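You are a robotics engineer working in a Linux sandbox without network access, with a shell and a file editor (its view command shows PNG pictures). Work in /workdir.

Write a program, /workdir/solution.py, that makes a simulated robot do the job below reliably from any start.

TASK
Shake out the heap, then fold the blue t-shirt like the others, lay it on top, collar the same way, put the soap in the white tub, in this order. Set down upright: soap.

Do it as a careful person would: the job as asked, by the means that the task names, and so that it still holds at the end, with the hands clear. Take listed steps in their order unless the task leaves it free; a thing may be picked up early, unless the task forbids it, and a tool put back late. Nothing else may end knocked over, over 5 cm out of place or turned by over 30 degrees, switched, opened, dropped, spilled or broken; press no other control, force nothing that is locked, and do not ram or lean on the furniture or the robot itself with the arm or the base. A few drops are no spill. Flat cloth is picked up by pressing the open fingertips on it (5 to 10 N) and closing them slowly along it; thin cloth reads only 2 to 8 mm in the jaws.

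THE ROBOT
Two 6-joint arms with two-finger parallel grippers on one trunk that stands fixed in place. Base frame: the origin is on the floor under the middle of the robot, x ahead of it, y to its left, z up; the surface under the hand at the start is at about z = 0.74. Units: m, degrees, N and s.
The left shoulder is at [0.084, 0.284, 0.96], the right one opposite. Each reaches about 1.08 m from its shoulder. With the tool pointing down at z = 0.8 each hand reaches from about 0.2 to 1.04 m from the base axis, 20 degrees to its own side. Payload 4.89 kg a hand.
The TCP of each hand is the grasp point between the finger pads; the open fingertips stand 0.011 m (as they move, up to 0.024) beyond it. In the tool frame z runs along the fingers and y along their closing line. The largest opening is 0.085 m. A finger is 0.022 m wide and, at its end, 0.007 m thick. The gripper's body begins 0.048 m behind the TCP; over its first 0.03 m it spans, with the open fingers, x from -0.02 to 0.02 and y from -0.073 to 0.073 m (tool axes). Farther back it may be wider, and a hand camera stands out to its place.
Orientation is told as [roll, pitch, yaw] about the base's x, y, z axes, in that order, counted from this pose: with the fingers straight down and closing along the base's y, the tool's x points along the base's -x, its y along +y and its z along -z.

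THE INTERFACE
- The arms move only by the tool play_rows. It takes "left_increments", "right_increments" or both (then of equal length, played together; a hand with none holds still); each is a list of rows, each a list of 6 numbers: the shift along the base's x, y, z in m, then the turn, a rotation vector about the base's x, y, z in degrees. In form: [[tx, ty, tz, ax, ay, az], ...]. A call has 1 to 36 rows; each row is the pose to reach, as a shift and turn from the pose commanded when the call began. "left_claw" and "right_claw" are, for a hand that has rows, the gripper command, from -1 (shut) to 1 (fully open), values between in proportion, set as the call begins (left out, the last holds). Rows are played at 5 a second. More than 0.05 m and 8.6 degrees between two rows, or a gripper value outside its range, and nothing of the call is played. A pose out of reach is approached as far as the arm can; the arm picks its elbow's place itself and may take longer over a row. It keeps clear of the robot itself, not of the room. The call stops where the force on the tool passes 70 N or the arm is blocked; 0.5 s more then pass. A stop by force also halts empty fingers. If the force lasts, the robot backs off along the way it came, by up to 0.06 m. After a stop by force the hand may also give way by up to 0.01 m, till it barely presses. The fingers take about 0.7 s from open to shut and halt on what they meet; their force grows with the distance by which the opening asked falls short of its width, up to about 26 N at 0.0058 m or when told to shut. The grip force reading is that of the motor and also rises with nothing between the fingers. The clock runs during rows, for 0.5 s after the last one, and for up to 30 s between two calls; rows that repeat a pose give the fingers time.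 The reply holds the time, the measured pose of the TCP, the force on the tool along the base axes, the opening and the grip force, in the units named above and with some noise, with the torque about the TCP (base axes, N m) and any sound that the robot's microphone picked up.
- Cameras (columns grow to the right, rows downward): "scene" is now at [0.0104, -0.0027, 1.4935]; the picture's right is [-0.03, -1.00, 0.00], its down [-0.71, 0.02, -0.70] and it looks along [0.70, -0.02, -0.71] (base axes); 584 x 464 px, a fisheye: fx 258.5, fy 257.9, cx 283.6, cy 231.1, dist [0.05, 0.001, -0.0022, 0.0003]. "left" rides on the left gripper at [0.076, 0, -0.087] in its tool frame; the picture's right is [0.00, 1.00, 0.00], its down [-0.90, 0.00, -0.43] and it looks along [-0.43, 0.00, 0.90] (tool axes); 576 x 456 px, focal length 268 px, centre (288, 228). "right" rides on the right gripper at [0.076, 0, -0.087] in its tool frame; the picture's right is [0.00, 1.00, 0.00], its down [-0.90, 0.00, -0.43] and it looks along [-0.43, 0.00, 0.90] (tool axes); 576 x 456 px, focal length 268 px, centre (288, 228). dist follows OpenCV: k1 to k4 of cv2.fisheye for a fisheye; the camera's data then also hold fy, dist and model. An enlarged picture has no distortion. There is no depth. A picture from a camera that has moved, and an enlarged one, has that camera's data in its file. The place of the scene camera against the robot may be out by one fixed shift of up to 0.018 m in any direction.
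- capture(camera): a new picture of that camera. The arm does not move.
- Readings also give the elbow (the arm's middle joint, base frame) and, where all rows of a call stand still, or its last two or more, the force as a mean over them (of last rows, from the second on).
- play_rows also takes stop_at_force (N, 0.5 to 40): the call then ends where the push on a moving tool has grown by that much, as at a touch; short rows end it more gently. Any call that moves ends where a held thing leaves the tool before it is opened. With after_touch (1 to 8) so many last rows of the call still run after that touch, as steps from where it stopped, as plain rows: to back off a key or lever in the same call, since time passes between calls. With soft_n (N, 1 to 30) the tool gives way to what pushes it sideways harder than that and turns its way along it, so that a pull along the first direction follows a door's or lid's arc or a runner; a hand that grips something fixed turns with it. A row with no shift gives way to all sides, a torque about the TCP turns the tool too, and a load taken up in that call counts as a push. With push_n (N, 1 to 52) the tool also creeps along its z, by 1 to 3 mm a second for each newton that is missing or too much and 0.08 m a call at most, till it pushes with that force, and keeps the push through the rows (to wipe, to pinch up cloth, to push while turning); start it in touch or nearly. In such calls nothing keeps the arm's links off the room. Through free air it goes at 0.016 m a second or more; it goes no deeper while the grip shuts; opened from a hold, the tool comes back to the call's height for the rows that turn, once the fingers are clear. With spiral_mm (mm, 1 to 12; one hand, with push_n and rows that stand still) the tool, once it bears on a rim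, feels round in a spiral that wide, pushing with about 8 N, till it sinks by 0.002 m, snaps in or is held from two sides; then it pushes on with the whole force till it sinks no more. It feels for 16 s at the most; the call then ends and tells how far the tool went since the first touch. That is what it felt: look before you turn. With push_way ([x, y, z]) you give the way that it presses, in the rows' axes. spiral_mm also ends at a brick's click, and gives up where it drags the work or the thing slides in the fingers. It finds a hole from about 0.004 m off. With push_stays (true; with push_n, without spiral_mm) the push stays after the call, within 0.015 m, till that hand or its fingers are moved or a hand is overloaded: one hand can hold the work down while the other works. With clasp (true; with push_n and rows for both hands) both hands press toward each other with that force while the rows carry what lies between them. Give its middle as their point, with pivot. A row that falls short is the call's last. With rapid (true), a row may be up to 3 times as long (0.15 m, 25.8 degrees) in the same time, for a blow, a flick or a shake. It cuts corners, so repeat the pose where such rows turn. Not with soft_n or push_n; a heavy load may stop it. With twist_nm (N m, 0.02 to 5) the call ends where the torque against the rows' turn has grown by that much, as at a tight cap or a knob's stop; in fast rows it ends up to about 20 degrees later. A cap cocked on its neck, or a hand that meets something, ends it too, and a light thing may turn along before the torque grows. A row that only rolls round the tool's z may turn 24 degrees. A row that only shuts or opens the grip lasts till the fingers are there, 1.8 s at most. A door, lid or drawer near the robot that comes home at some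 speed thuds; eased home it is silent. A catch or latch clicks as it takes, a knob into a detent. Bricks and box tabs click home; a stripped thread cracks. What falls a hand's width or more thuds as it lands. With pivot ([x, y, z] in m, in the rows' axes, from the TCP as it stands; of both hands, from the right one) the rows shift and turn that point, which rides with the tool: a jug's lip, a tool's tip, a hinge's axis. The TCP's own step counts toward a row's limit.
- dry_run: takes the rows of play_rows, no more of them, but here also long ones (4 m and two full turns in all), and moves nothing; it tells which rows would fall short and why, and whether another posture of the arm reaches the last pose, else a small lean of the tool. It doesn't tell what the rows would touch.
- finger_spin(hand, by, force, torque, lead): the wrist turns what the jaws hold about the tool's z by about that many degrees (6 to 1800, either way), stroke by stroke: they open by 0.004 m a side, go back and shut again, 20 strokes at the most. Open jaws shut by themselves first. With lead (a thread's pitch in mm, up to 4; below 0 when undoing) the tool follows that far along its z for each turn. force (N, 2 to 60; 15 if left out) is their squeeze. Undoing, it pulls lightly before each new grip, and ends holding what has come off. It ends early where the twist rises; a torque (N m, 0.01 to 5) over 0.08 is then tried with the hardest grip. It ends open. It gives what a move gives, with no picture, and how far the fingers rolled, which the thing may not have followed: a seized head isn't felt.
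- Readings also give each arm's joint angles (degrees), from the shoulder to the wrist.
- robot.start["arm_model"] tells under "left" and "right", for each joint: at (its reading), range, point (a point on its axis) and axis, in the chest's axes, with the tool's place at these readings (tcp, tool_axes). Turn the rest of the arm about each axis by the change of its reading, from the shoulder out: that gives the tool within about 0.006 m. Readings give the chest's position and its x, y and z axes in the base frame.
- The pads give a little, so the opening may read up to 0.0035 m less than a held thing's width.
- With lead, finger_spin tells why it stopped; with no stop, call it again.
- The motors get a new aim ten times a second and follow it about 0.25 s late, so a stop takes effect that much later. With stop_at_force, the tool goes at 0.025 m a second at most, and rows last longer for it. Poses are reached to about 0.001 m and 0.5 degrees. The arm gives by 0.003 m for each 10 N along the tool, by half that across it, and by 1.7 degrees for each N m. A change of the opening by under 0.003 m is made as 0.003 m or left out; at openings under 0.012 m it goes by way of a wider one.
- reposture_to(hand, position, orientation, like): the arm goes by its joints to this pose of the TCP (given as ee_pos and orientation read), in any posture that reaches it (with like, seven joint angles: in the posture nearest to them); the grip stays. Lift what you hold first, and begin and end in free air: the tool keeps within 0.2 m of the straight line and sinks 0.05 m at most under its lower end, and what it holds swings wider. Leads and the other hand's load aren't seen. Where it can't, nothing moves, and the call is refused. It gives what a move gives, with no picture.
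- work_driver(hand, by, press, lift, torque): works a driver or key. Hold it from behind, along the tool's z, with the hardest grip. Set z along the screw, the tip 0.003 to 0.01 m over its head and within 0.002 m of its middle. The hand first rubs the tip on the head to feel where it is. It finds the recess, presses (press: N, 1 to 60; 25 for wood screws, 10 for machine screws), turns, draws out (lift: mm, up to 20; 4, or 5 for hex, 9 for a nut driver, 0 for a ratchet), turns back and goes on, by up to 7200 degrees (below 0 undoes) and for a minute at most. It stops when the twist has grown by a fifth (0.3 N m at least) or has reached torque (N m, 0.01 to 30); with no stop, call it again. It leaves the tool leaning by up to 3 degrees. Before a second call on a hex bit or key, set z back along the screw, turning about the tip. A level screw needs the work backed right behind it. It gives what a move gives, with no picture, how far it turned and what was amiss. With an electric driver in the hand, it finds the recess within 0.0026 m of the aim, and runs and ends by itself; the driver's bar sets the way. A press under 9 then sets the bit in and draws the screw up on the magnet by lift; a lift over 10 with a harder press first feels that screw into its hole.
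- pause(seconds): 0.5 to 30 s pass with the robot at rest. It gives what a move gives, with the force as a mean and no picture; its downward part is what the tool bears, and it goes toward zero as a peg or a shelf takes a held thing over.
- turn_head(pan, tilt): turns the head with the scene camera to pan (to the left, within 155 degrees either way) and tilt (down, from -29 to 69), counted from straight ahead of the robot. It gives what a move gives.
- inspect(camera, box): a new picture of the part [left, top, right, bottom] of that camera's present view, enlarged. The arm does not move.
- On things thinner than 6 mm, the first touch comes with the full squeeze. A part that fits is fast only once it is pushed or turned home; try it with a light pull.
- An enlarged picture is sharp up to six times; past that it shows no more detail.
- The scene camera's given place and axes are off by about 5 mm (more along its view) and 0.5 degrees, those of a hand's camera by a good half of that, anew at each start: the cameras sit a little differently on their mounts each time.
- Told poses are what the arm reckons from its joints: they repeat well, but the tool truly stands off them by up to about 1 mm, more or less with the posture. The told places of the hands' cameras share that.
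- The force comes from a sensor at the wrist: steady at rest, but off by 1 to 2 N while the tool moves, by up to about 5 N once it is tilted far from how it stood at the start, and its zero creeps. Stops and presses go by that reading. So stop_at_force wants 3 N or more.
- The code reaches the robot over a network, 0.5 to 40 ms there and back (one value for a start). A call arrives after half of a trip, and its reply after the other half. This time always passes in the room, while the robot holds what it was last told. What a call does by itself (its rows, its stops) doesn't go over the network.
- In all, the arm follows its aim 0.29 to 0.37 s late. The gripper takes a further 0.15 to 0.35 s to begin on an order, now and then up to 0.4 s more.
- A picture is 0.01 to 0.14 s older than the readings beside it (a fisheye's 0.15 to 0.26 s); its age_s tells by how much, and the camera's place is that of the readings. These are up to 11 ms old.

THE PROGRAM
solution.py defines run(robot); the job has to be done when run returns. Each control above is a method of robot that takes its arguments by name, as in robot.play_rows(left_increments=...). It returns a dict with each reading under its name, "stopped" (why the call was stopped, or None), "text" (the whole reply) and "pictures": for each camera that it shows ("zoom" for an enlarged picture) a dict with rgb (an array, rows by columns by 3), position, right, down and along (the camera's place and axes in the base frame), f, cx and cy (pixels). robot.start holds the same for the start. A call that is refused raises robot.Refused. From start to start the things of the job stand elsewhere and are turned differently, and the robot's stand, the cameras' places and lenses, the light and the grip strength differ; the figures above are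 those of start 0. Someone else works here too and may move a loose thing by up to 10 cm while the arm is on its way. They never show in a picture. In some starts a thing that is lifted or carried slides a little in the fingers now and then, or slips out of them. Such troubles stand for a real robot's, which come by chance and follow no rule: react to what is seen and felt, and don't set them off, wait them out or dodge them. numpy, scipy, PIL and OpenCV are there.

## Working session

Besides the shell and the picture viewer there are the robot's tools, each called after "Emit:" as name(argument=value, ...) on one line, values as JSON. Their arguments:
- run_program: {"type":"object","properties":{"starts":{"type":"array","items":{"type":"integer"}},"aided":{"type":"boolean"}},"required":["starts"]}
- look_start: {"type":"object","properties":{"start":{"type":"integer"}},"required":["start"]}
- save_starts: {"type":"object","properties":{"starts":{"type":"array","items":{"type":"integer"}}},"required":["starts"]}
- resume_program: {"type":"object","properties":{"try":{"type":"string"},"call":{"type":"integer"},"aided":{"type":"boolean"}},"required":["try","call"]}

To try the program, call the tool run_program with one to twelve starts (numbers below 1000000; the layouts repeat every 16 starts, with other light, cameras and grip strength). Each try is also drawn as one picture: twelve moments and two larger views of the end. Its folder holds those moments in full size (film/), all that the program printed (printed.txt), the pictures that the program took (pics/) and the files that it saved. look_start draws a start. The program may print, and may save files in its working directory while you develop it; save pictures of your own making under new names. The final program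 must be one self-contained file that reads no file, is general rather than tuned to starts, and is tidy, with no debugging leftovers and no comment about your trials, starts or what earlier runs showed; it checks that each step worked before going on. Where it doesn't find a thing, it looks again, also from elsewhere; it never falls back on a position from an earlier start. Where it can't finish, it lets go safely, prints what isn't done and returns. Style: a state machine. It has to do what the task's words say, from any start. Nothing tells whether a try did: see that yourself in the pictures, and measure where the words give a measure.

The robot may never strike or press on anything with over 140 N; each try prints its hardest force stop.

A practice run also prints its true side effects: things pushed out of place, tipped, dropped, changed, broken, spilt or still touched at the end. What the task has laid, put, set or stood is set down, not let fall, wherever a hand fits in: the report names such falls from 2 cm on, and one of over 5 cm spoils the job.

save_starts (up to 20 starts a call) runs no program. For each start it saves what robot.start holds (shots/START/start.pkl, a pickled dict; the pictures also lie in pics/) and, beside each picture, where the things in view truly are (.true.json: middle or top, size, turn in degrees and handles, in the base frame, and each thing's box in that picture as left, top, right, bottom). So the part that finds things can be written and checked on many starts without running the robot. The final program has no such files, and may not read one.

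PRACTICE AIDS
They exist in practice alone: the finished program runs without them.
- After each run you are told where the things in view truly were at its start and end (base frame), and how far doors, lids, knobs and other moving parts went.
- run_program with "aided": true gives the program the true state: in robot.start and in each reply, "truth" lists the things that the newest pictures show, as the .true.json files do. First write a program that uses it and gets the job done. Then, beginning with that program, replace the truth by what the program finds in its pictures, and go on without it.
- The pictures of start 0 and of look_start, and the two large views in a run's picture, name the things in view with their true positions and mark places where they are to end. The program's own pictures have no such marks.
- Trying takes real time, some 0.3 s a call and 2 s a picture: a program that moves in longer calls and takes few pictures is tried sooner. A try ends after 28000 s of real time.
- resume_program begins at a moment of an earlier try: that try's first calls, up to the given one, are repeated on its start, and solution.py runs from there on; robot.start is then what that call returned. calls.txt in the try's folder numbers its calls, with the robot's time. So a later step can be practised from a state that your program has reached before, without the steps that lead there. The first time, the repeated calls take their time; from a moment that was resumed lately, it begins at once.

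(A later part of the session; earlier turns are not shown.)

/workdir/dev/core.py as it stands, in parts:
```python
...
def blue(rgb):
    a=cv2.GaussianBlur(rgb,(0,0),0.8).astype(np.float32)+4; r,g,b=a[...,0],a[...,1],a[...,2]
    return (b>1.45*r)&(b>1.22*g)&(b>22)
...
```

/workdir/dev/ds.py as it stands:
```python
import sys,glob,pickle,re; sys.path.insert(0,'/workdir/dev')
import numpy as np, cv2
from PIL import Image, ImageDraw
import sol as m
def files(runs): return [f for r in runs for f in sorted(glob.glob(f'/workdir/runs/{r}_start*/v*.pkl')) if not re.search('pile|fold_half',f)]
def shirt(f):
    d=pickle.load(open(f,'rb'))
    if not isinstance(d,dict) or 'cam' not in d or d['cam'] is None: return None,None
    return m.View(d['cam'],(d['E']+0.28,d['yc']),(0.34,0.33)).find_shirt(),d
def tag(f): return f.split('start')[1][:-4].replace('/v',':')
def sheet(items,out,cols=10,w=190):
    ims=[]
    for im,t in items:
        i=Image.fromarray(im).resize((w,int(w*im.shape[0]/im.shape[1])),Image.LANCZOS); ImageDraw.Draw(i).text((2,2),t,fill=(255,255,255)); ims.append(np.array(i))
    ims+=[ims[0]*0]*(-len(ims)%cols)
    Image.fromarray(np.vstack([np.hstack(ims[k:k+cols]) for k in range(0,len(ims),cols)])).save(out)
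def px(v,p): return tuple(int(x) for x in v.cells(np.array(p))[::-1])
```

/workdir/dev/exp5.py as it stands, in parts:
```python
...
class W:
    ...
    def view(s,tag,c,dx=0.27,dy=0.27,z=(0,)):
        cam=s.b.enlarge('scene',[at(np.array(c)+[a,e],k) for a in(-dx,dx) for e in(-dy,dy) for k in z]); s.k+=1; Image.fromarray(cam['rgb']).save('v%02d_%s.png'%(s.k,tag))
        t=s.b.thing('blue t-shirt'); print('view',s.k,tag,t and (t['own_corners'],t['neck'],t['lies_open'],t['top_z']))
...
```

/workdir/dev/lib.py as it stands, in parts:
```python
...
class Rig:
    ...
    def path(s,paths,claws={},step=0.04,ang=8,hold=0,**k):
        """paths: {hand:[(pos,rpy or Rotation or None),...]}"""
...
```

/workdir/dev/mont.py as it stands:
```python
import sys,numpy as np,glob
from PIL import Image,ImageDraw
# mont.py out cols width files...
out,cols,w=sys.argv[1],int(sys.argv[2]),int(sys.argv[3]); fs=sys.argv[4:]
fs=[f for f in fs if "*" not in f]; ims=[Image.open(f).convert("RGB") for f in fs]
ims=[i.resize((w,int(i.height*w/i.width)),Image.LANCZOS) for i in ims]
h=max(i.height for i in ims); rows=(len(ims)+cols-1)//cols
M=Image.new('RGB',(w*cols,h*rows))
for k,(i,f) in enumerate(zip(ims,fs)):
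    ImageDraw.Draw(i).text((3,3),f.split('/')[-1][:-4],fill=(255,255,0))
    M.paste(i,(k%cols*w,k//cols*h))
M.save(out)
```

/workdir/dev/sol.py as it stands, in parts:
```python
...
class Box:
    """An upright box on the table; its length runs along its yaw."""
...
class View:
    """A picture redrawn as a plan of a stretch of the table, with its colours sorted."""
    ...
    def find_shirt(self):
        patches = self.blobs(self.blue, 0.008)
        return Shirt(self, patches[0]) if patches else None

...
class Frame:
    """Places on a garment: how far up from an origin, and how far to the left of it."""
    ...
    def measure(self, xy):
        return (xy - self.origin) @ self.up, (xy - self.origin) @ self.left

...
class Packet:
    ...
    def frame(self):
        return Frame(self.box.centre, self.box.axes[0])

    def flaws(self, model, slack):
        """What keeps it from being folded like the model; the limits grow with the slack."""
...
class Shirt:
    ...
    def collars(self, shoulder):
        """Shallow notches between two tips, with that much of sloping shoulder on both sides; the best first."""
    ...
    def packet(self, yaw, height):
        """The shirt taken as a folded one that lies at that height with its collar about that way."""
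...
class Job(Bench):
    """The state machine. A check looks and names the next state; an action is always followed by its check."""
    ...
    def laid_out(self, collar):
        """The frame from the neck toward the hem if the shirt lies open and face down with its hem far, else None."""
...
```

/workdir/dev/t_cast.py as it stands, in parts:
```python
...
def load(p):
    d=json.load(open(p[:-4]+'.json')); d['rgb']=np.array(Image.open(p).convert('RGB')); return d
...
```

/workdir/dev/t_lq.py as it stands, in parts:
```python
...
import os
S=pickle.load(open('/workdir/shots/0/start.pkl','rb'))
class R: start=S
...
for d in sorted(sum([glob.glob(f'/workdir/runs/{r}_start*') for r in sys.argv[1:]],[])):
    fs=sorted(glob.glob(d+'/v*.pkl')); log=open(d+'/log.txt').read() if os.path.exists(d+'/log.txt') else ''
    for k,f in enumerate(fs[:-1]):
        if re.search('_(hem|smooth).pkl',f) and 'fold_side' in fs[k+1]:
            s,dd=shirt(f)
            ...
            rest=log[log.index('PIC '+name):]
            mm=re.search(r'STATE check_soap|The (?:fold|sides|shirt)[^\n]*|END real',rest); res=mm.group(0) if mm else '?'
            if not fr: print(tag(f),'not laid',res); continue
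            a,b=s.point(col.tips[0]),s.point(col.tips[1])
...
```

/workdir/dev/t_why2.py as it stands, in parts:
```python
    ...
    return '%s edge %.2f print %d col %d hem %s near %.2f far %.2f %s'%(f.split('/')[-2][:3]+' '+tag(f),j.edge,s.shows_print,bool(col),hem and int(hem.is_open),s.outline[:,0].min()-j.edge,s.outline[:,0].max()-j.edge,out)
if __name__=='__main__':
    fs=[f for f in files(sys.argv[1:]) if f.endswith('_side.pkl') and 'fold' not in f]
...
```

View /workdir/dev/v/a.png

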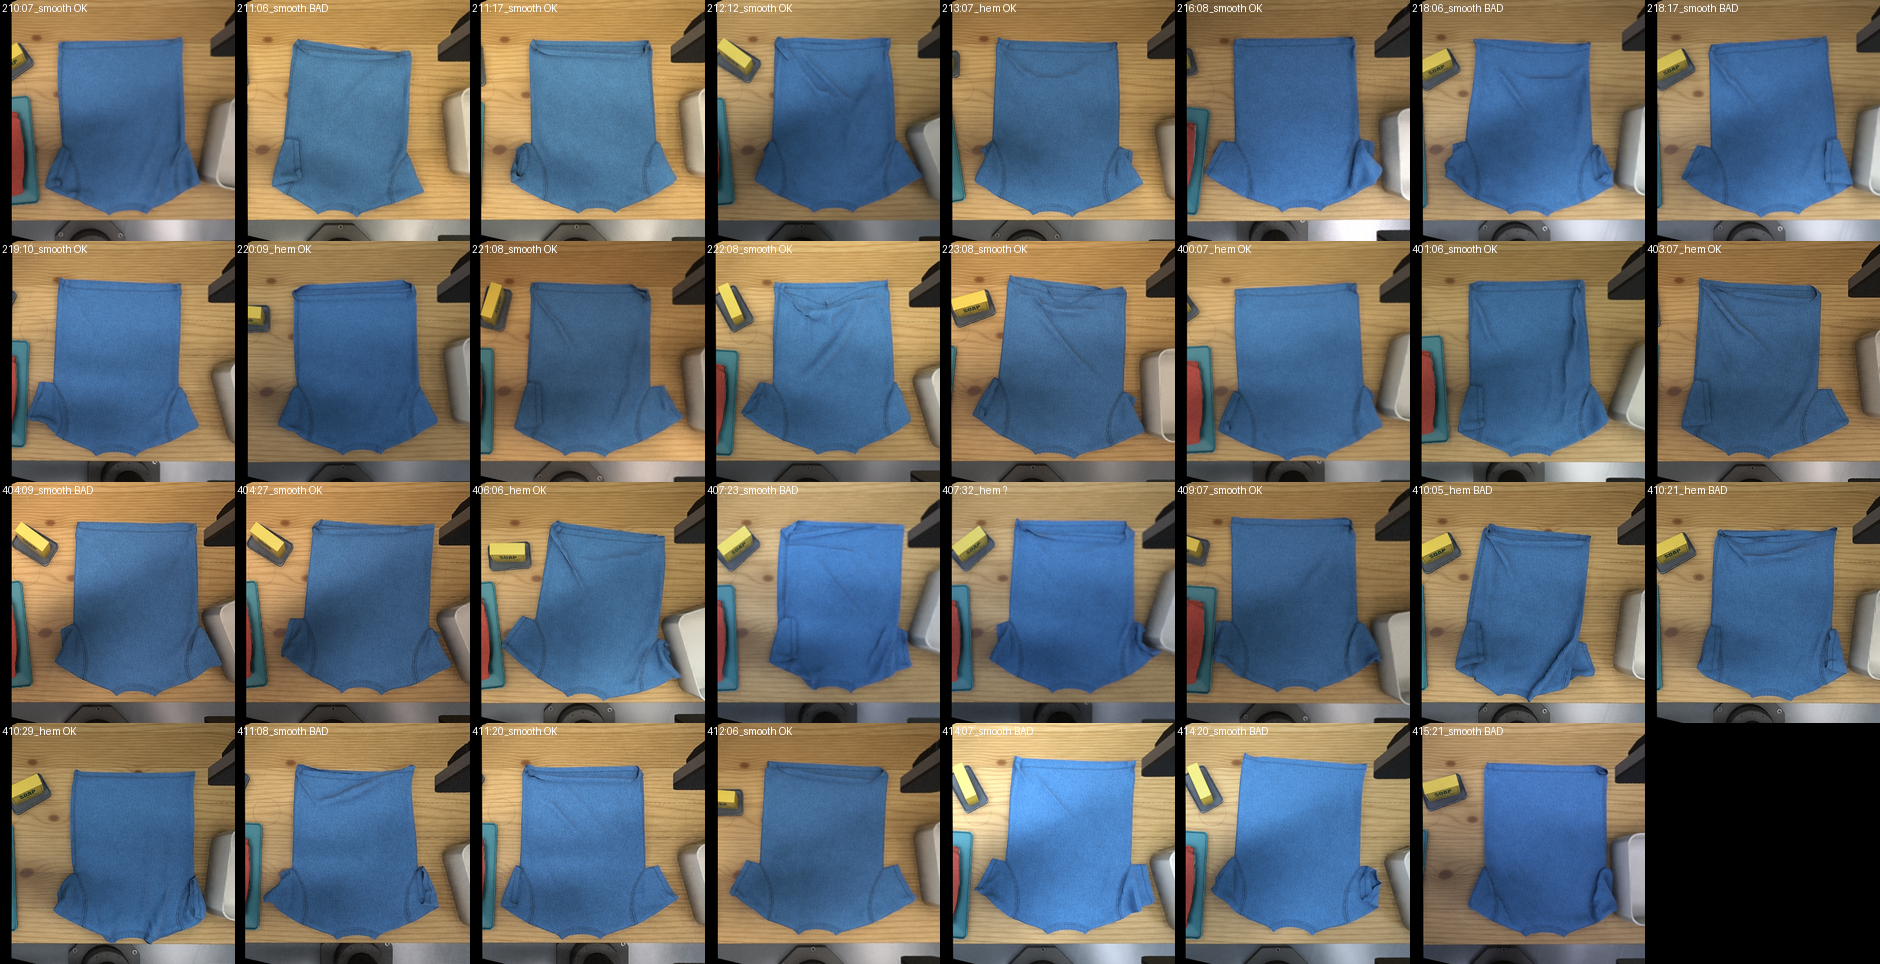

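```bash
cd /workdir/dev; cat > t_lq2.py <<'E'
from ds import *
import os
from multiprocessing import Pool
S=pickle.load(open('/workdir/shots/0/start.pkl','rb'))
class R: start=S
def one(f):
    d=os.path.dirname(f); log=open(d+'/log.txt').read() if os.path.exists(d+'/log.txt') else ''
    s,dd=shirt(f)
    if s is None: return
    j=m.Job(R)
    for kk,v in dd['state'].items(): setattr(j,kk,m.Box(**v) if isinstance(v,dict) else m.Frame(*v) if kk=='frame' else v)
    j.shirt=s; col=next(iter(s.collars(0.08)),None); fr=j.laid_out(col)
    if not fr: return
    name=os.path.basename(f)[:-4]; rest=log[log.find('PIC '+name):]
    mm=re.search(r'STATE check_soap|The (?:fold|sides|shirt)[^\n]*|END real|STATE spread',rest); res=mm.group(0) if mm else '?'
    U,L=fr.measure(s.points)
    return (U<0.4).sum()*s.view.grain**2, d.split('/')[-1][:3],tag(f),res[:70]
if __name__=='__main__':
    fs=[f for f in files(sys.argv[1:]) if re.search('_(hem|smooth).pkl',f)]
    with Pool(2) as P:
        for r in sorted(filter(None,P.map(one,fs))): print('%.4f %s %s %s'%r)
E
python3 t_lq2.py 033 034 035 036 037 038 039 040 041 043 044
```

```text
0.1237 044 410:05_hem The fold is not neat: collar to the side, collar off the edge
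0.1277 044 415:18_hem STATE spread
0.1326 044 407:23_smooth The sides are not folded evenly.
0.1333 044 407:22_hem The sides are not folded evenly.
0.1342 044 401:05_hem STATE check_soap
0.1342 044 401:06_smooth STATE check_soap
0.1345 036 211:05_hem The shirt does not lie neatly on the pile: sticking out
0.1345 036 211:06_smooth The shirt does not lie neatly on the pile: sticking out
0.1349 036 214:16_hem STATE spread
0.1354 044 410:21_hem The fold is not neat: collar off the edge
0.1355 036 214:25_hem END real
0.1355 044 415:20_hem The shirt does not lie neatly on the pile: size, collar off the edge
0.1357 036 214:26_smooth END real
0.1358 044 415:21_smooth The shirt does not lie neatly on the pile: size, collar off the edge
0.1362 044 410:29_hem STATE check_soap
0.1363 036 214:12_hem STATE spread
0.1368 036 218:28_hem END real
0.1373 036 212:06_hem STATE spread
0.1373 036 220:09_hem STATE check_soap
0.1374 036 210:07_smooth STATE check_soap
0.1374 036 210:06_hem STATE check_soap
0.1382 036 222:07_hem STATE check_soap
0.1383 036 214:14_hem STATE spread
0.1384 036 212:11_hem STATE check_soap
0.1386 036 212:12_smooth STATE check_soap
0.1389 036 214:18_hem STATE spread
0.1389 036 222:08_smooth STATE check_soap
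0.1389 036 214:20_hem STATE spread
0.1395 036 221:07_hem STATE check_soap
0.1398 036 221:08_smooth STATE check_soap
0.1407 044 407:32_hem END real
0.1408 044 404:08_hem The shirt does not lie neatly on the pile: sticking out
0.1410 044 404:09_smooth The shirt does not lie neatly on the pile: sticking out
0.1412 044 400:07_hem STATE check_soap
0.1415 044 407:14_hem STATE spread
0.1416 044 403:07_hem STATE check_soap
0.1420 036 212:09_hem STATE spread
0.1421 036 218:05_hem The shirt does not lie neatly on the pile: sticking out
0.1421 036 211:17_smooth STATE check_soap
0.1422 036 218:06_smooth The shirt does not lie neatly on the pile: sticking out
0.1423 036 211:16_hem STATE check_soap
0.1424 044 411:08_smooth The fold is not neat: collar off the edge
0.1426 044 411:07_hem The fold is not neat: collar off the edge
0.1426 044 404:26_hem STATE check_soap
0.1426 036 219:09_hem STATE check_soap
0.1427 036 219:10_smooth STATE check_soap
0.1427 036 223:07_hem STATE check_soap
0.1428 044 404:27_smooth STATE check_soap
0.1429 036 223:08_smooth STATE check_soap
0.1430 036 213:07_hem STATE check_soap
0.1435 036 218:16_hem The shirt does not lie neatly on the pile: size, collar off the edge
0.1438 036 218:17_smooth The shirt does not lie neatly on the pile: size, collar off the edge
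0.1440 044 406:06_hem STATE check_soap
0.1440 044 414:20_smooth The shirt does not lie neatly on the pile: size
0.1440 044 409:06_hem STATE check_soap
0.1442 044 414:19_hem The shirt does not lie neatly on the pile: size
0.1443 044 409:07_smooth STATE check_soap
0.1446 044 411:20_smooth STATE check_soap
0.1447 044 411:19_smooth STATE check_soap
0.1447 044 411:18_hem STATE check_soap
0.1451 036 216:07_hem STATE check_soap
0.1453 036 216:08_smooth STATE check_soap
0.1466 044 414:06_hem The shirt does not lie neatly on the pile: size, collar off the edge
0.1467 044 414:07_smooth The shirt does not lie neatly on the pile: size, collar off the edge
0.1471 044 412:05_hem STATE check_soap
0.1473 044 412:06_smooth STATE check_soap
```

```bash
cd /workdir/dev; fs=""; for d in ../runs/044_start*; do fs="$fs $(ls $d/v*_pile.png 2>/dev/null | tail -1)"; done; for d in ../runs/044_start*; do fs="$fs $(ls $d/v*_pileside.png 2>/dev/null| tail -1)"; done; python3 mont.py v/a.png 6 315 $fs; echo $fs | tr ' ' '\n' | cut -d/ -f3- | tr '\n' ' '; cat ../runs/044_start400/printed.txt | head; ls ../runs/044_start400/film
```

```text
044_start400/v11_pile.png 044_start401/v10_pile.png 044_start403/v11_pile.png 044_start404/v31_pile.png 044_start406/v10_pile.png 044_start409/v11_pile.png 044_start410/v33_pile.png 044_start411/v24_pile.png 044_start412/v10_pile.png 044_start414/v24_pile.png 044_start415/v25_pile.png 044_start400/v12_pileside.png 044_start401/v11_pileside.png 044_start403/v12_pileside.png 044_start404/v32_pileside.png 044_start406/v11_pileside.png 044_start409/v12_pileside.png 044_start410/v34_pileside.png 044_start411/v25_pileside.png 044_start412/v11_pileside.png 044_start414/v25_pileside.png 044_start415/v26_pileside.png 00_0s.png
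01_18s.png
02_49s.png
03_69s.png
04_87s.png
05_103s.png
06_132s.png
07_162s.png
08_193s.png
09_216s.png
10_263s.png
11_300s.png
```

View /workdir/dev/v/a.png

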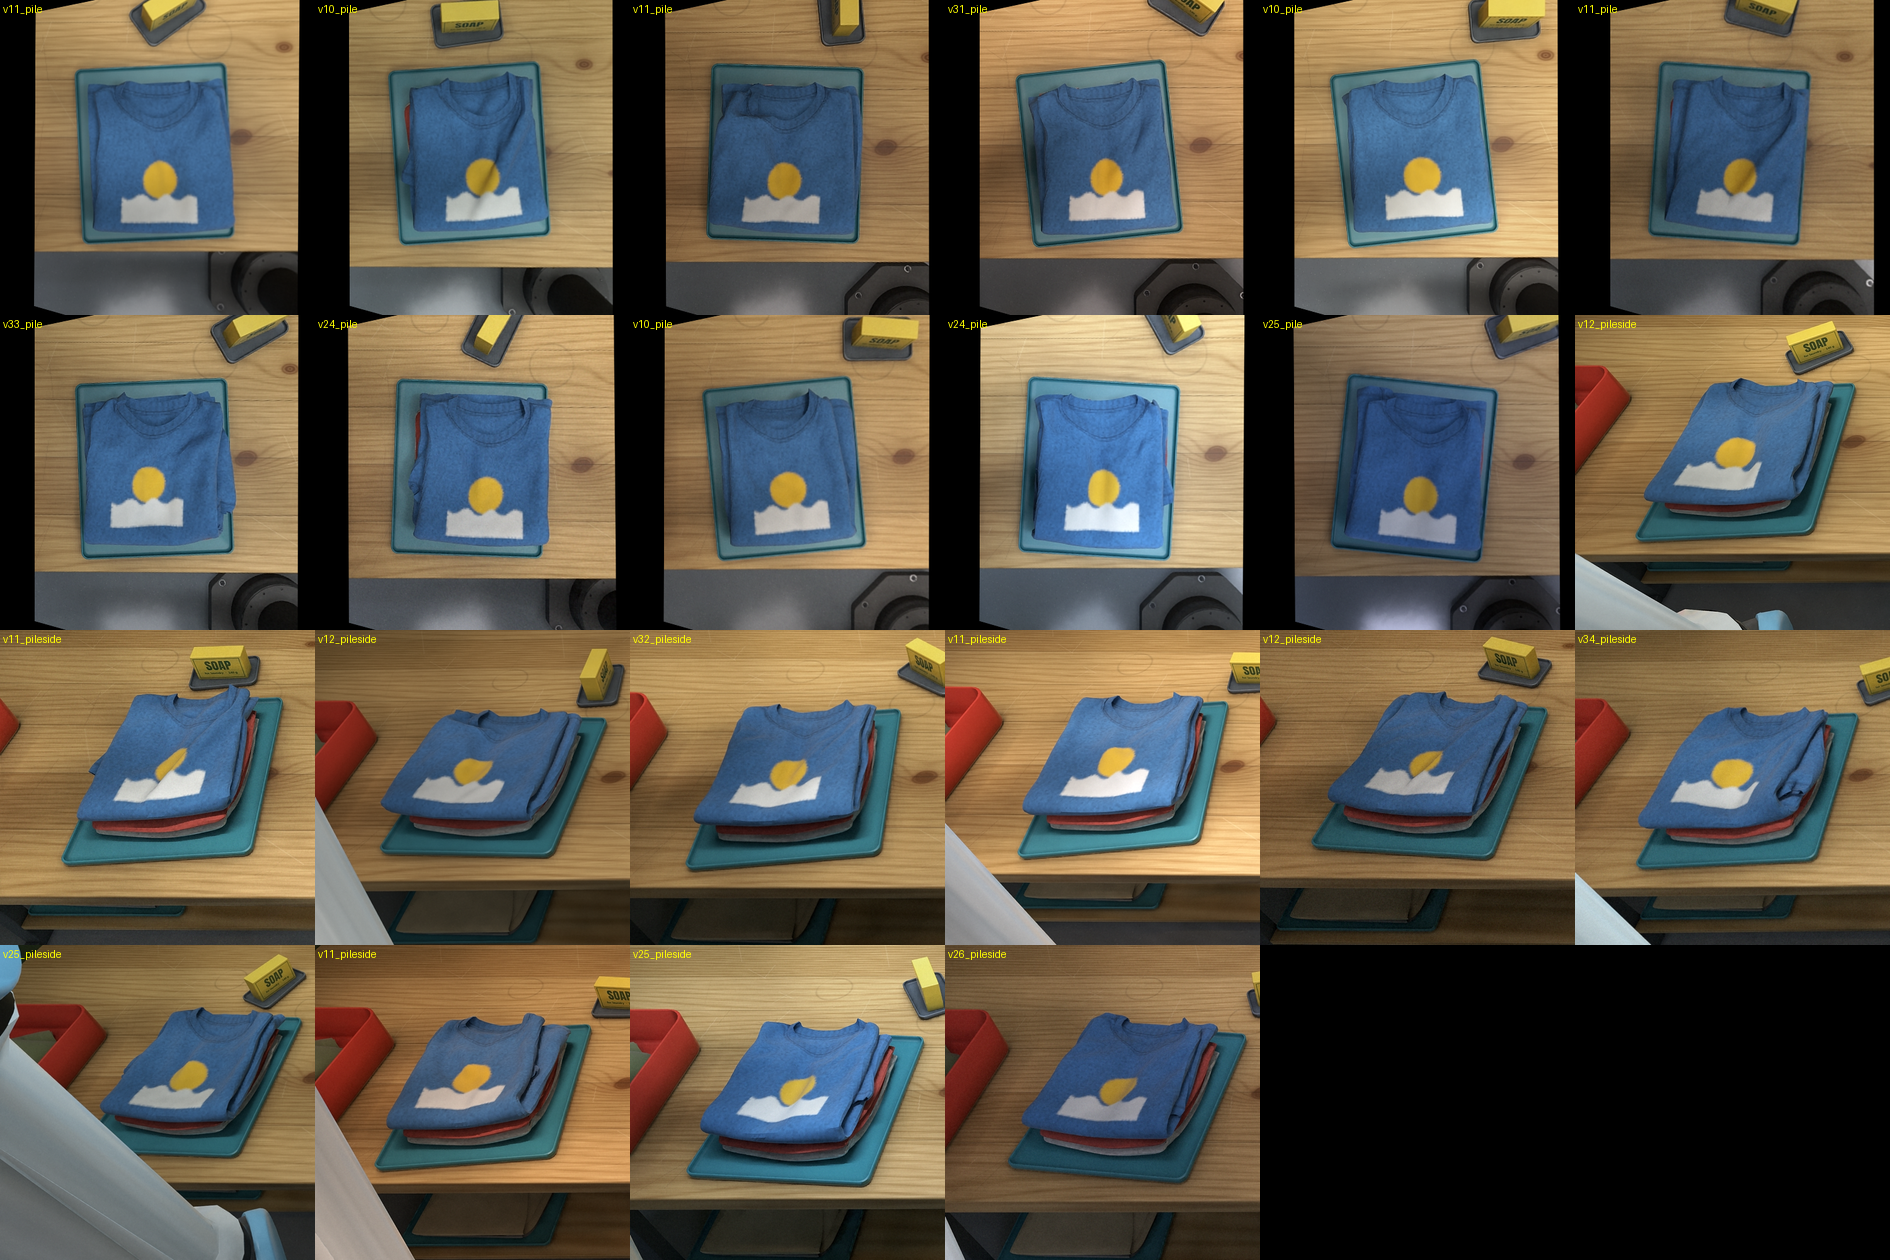

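```bash
cd /workdir/dev; cat t_p2.py; cat > t_sm.py <<'E'
from ds import *
items=[]
for f in sorted(sum([glob.glob(f'/workdir/runs/{r}_start*/v*_pile.pkl') for r in sys.argv[1:]],[])):
    d=pickle.load(open(f,'rb')); pile=m.Box(**d['state']['pile'])
    v=m.View(d['cam'],pile.centre,(0.25,0.25),pile.top+0.006,0.001); s=v.find_shirt()
    if s is None: continue
    p=s.packet(pile.yaw,v.height); fl=p.flaws(pile,1.0)
    U,L=p.frame.measure(v.xy)
    inner=(np.abs(U)<p.box.size[0]/2-0.02)&(np.abs(L)<p.box.size[1]/2-0.03)&(cv2.erode(v.blue.astype(np.uint8),np.ones((9,9),np.uint8))>0)
    w=v.blue.astype(np.float32)*s.mask
    g=np.log(v.rgb[...,2].astype(np.float32)+4)
    bl=lambda sg: cv2.GaussianBlur(g*w,(0,0),sg)/(cv2.GaussianBlur(w,(0,0),sg)+1e-6)
    dk=bl(20)-bl(4)
    a=np.percentile(dk[inner],98); b=dk[inner].std()
    items.append((b,v.rgb[90:410,90:410],'%s %.3f %.3f %s'%(tag(f),a,b,'BAD' if fl else '')))
items.sort(key=lambda i:i[0])
sheet([i[1:] for i in items],'/workdir/dev/v/a.png',9,210); print(len(items))
E
python3 t_sm.py 036 037 038 039 040 041 043 044
```

```text
import sys,glob,pickle,numpy as np,cv2
from sol import *
import ds
items=[]
for f in sum((sorted(glob.glob(g)) for g in sys.argv[1:]),[]):
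    d=pickle.load(open(f,'rb')); pile=Box(**d['state']['pile'])
    v=View(d['cam'],pile.centre,(0.25,0.25),pile.top+0.006,0.001); s=v.find_shirt(); p=s.packet(pile.yaw,v.height)
    r,g,b=cv2.split(np.log(cv2.GaussianBlur(v.rgb.astype(np.float32),(0,0),0.8)+4)); ratio=(g-b)/np.minimum(r-b,-0.01)
    core=v.inside(replace(pile,size=(0.18,0.16,0)).corners())&(r-b<-0.3)
    print(f[14:],np.round(p.box.size[:2],3),'shirt ratio',np.percentile(ratio[core],[1,50,99]).round(2),'others',np.percentile(ratio[(r-b<-0.3)&~v.inside(replace(pile,size=(0.27,0.25,0)).corners())&v.inside(replace(pile,size=(0.3,0.26,0)).corners())],[1,10,50,90,99]).round(2))
    im=v.rgb.copy(); cv2.polylines(im,[np.round(v.cells(s.outline)[:,::-1]).astype(np.int32)],True,(255,0,255),1)
    items.append((im[70:430,70:430],f.split('start')[1][:7]))
ds.sheet(items,'v/a.png',5,380)
30
```

View /workdir/dev/v/a.png

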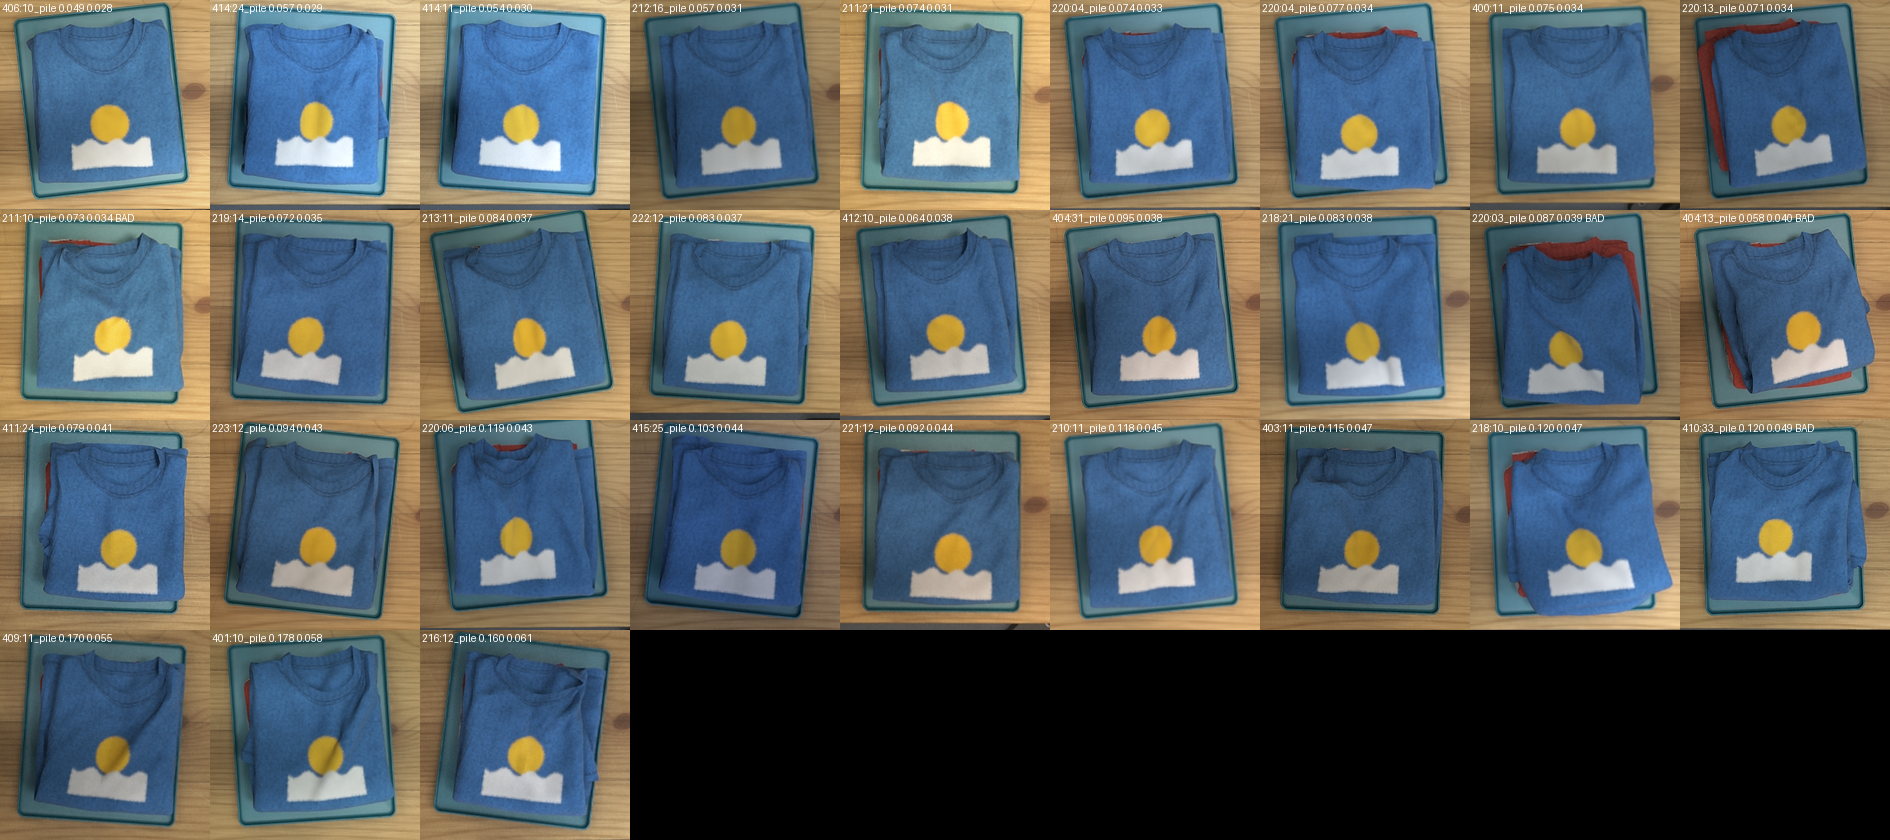

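```bash
cd /workdir/dev; R=../runs; python3 mont.py v/a.png 4 470 $R/044_start401/v07*.png $R/044_start401/v08*.png $R/044_start401/v09*.png $R/044_start401/v10*.png $R/044_start409/v08*.png $R/044_start409/v09*.png $R/044_start409/v10*.png $R/044_start409/v11*.png $R/036_start216/v09*.png $R/036_start216/v10*.png $R/036_start216/v11*.png $R/036_start216/v12*.png
```

```text
(no output)
```

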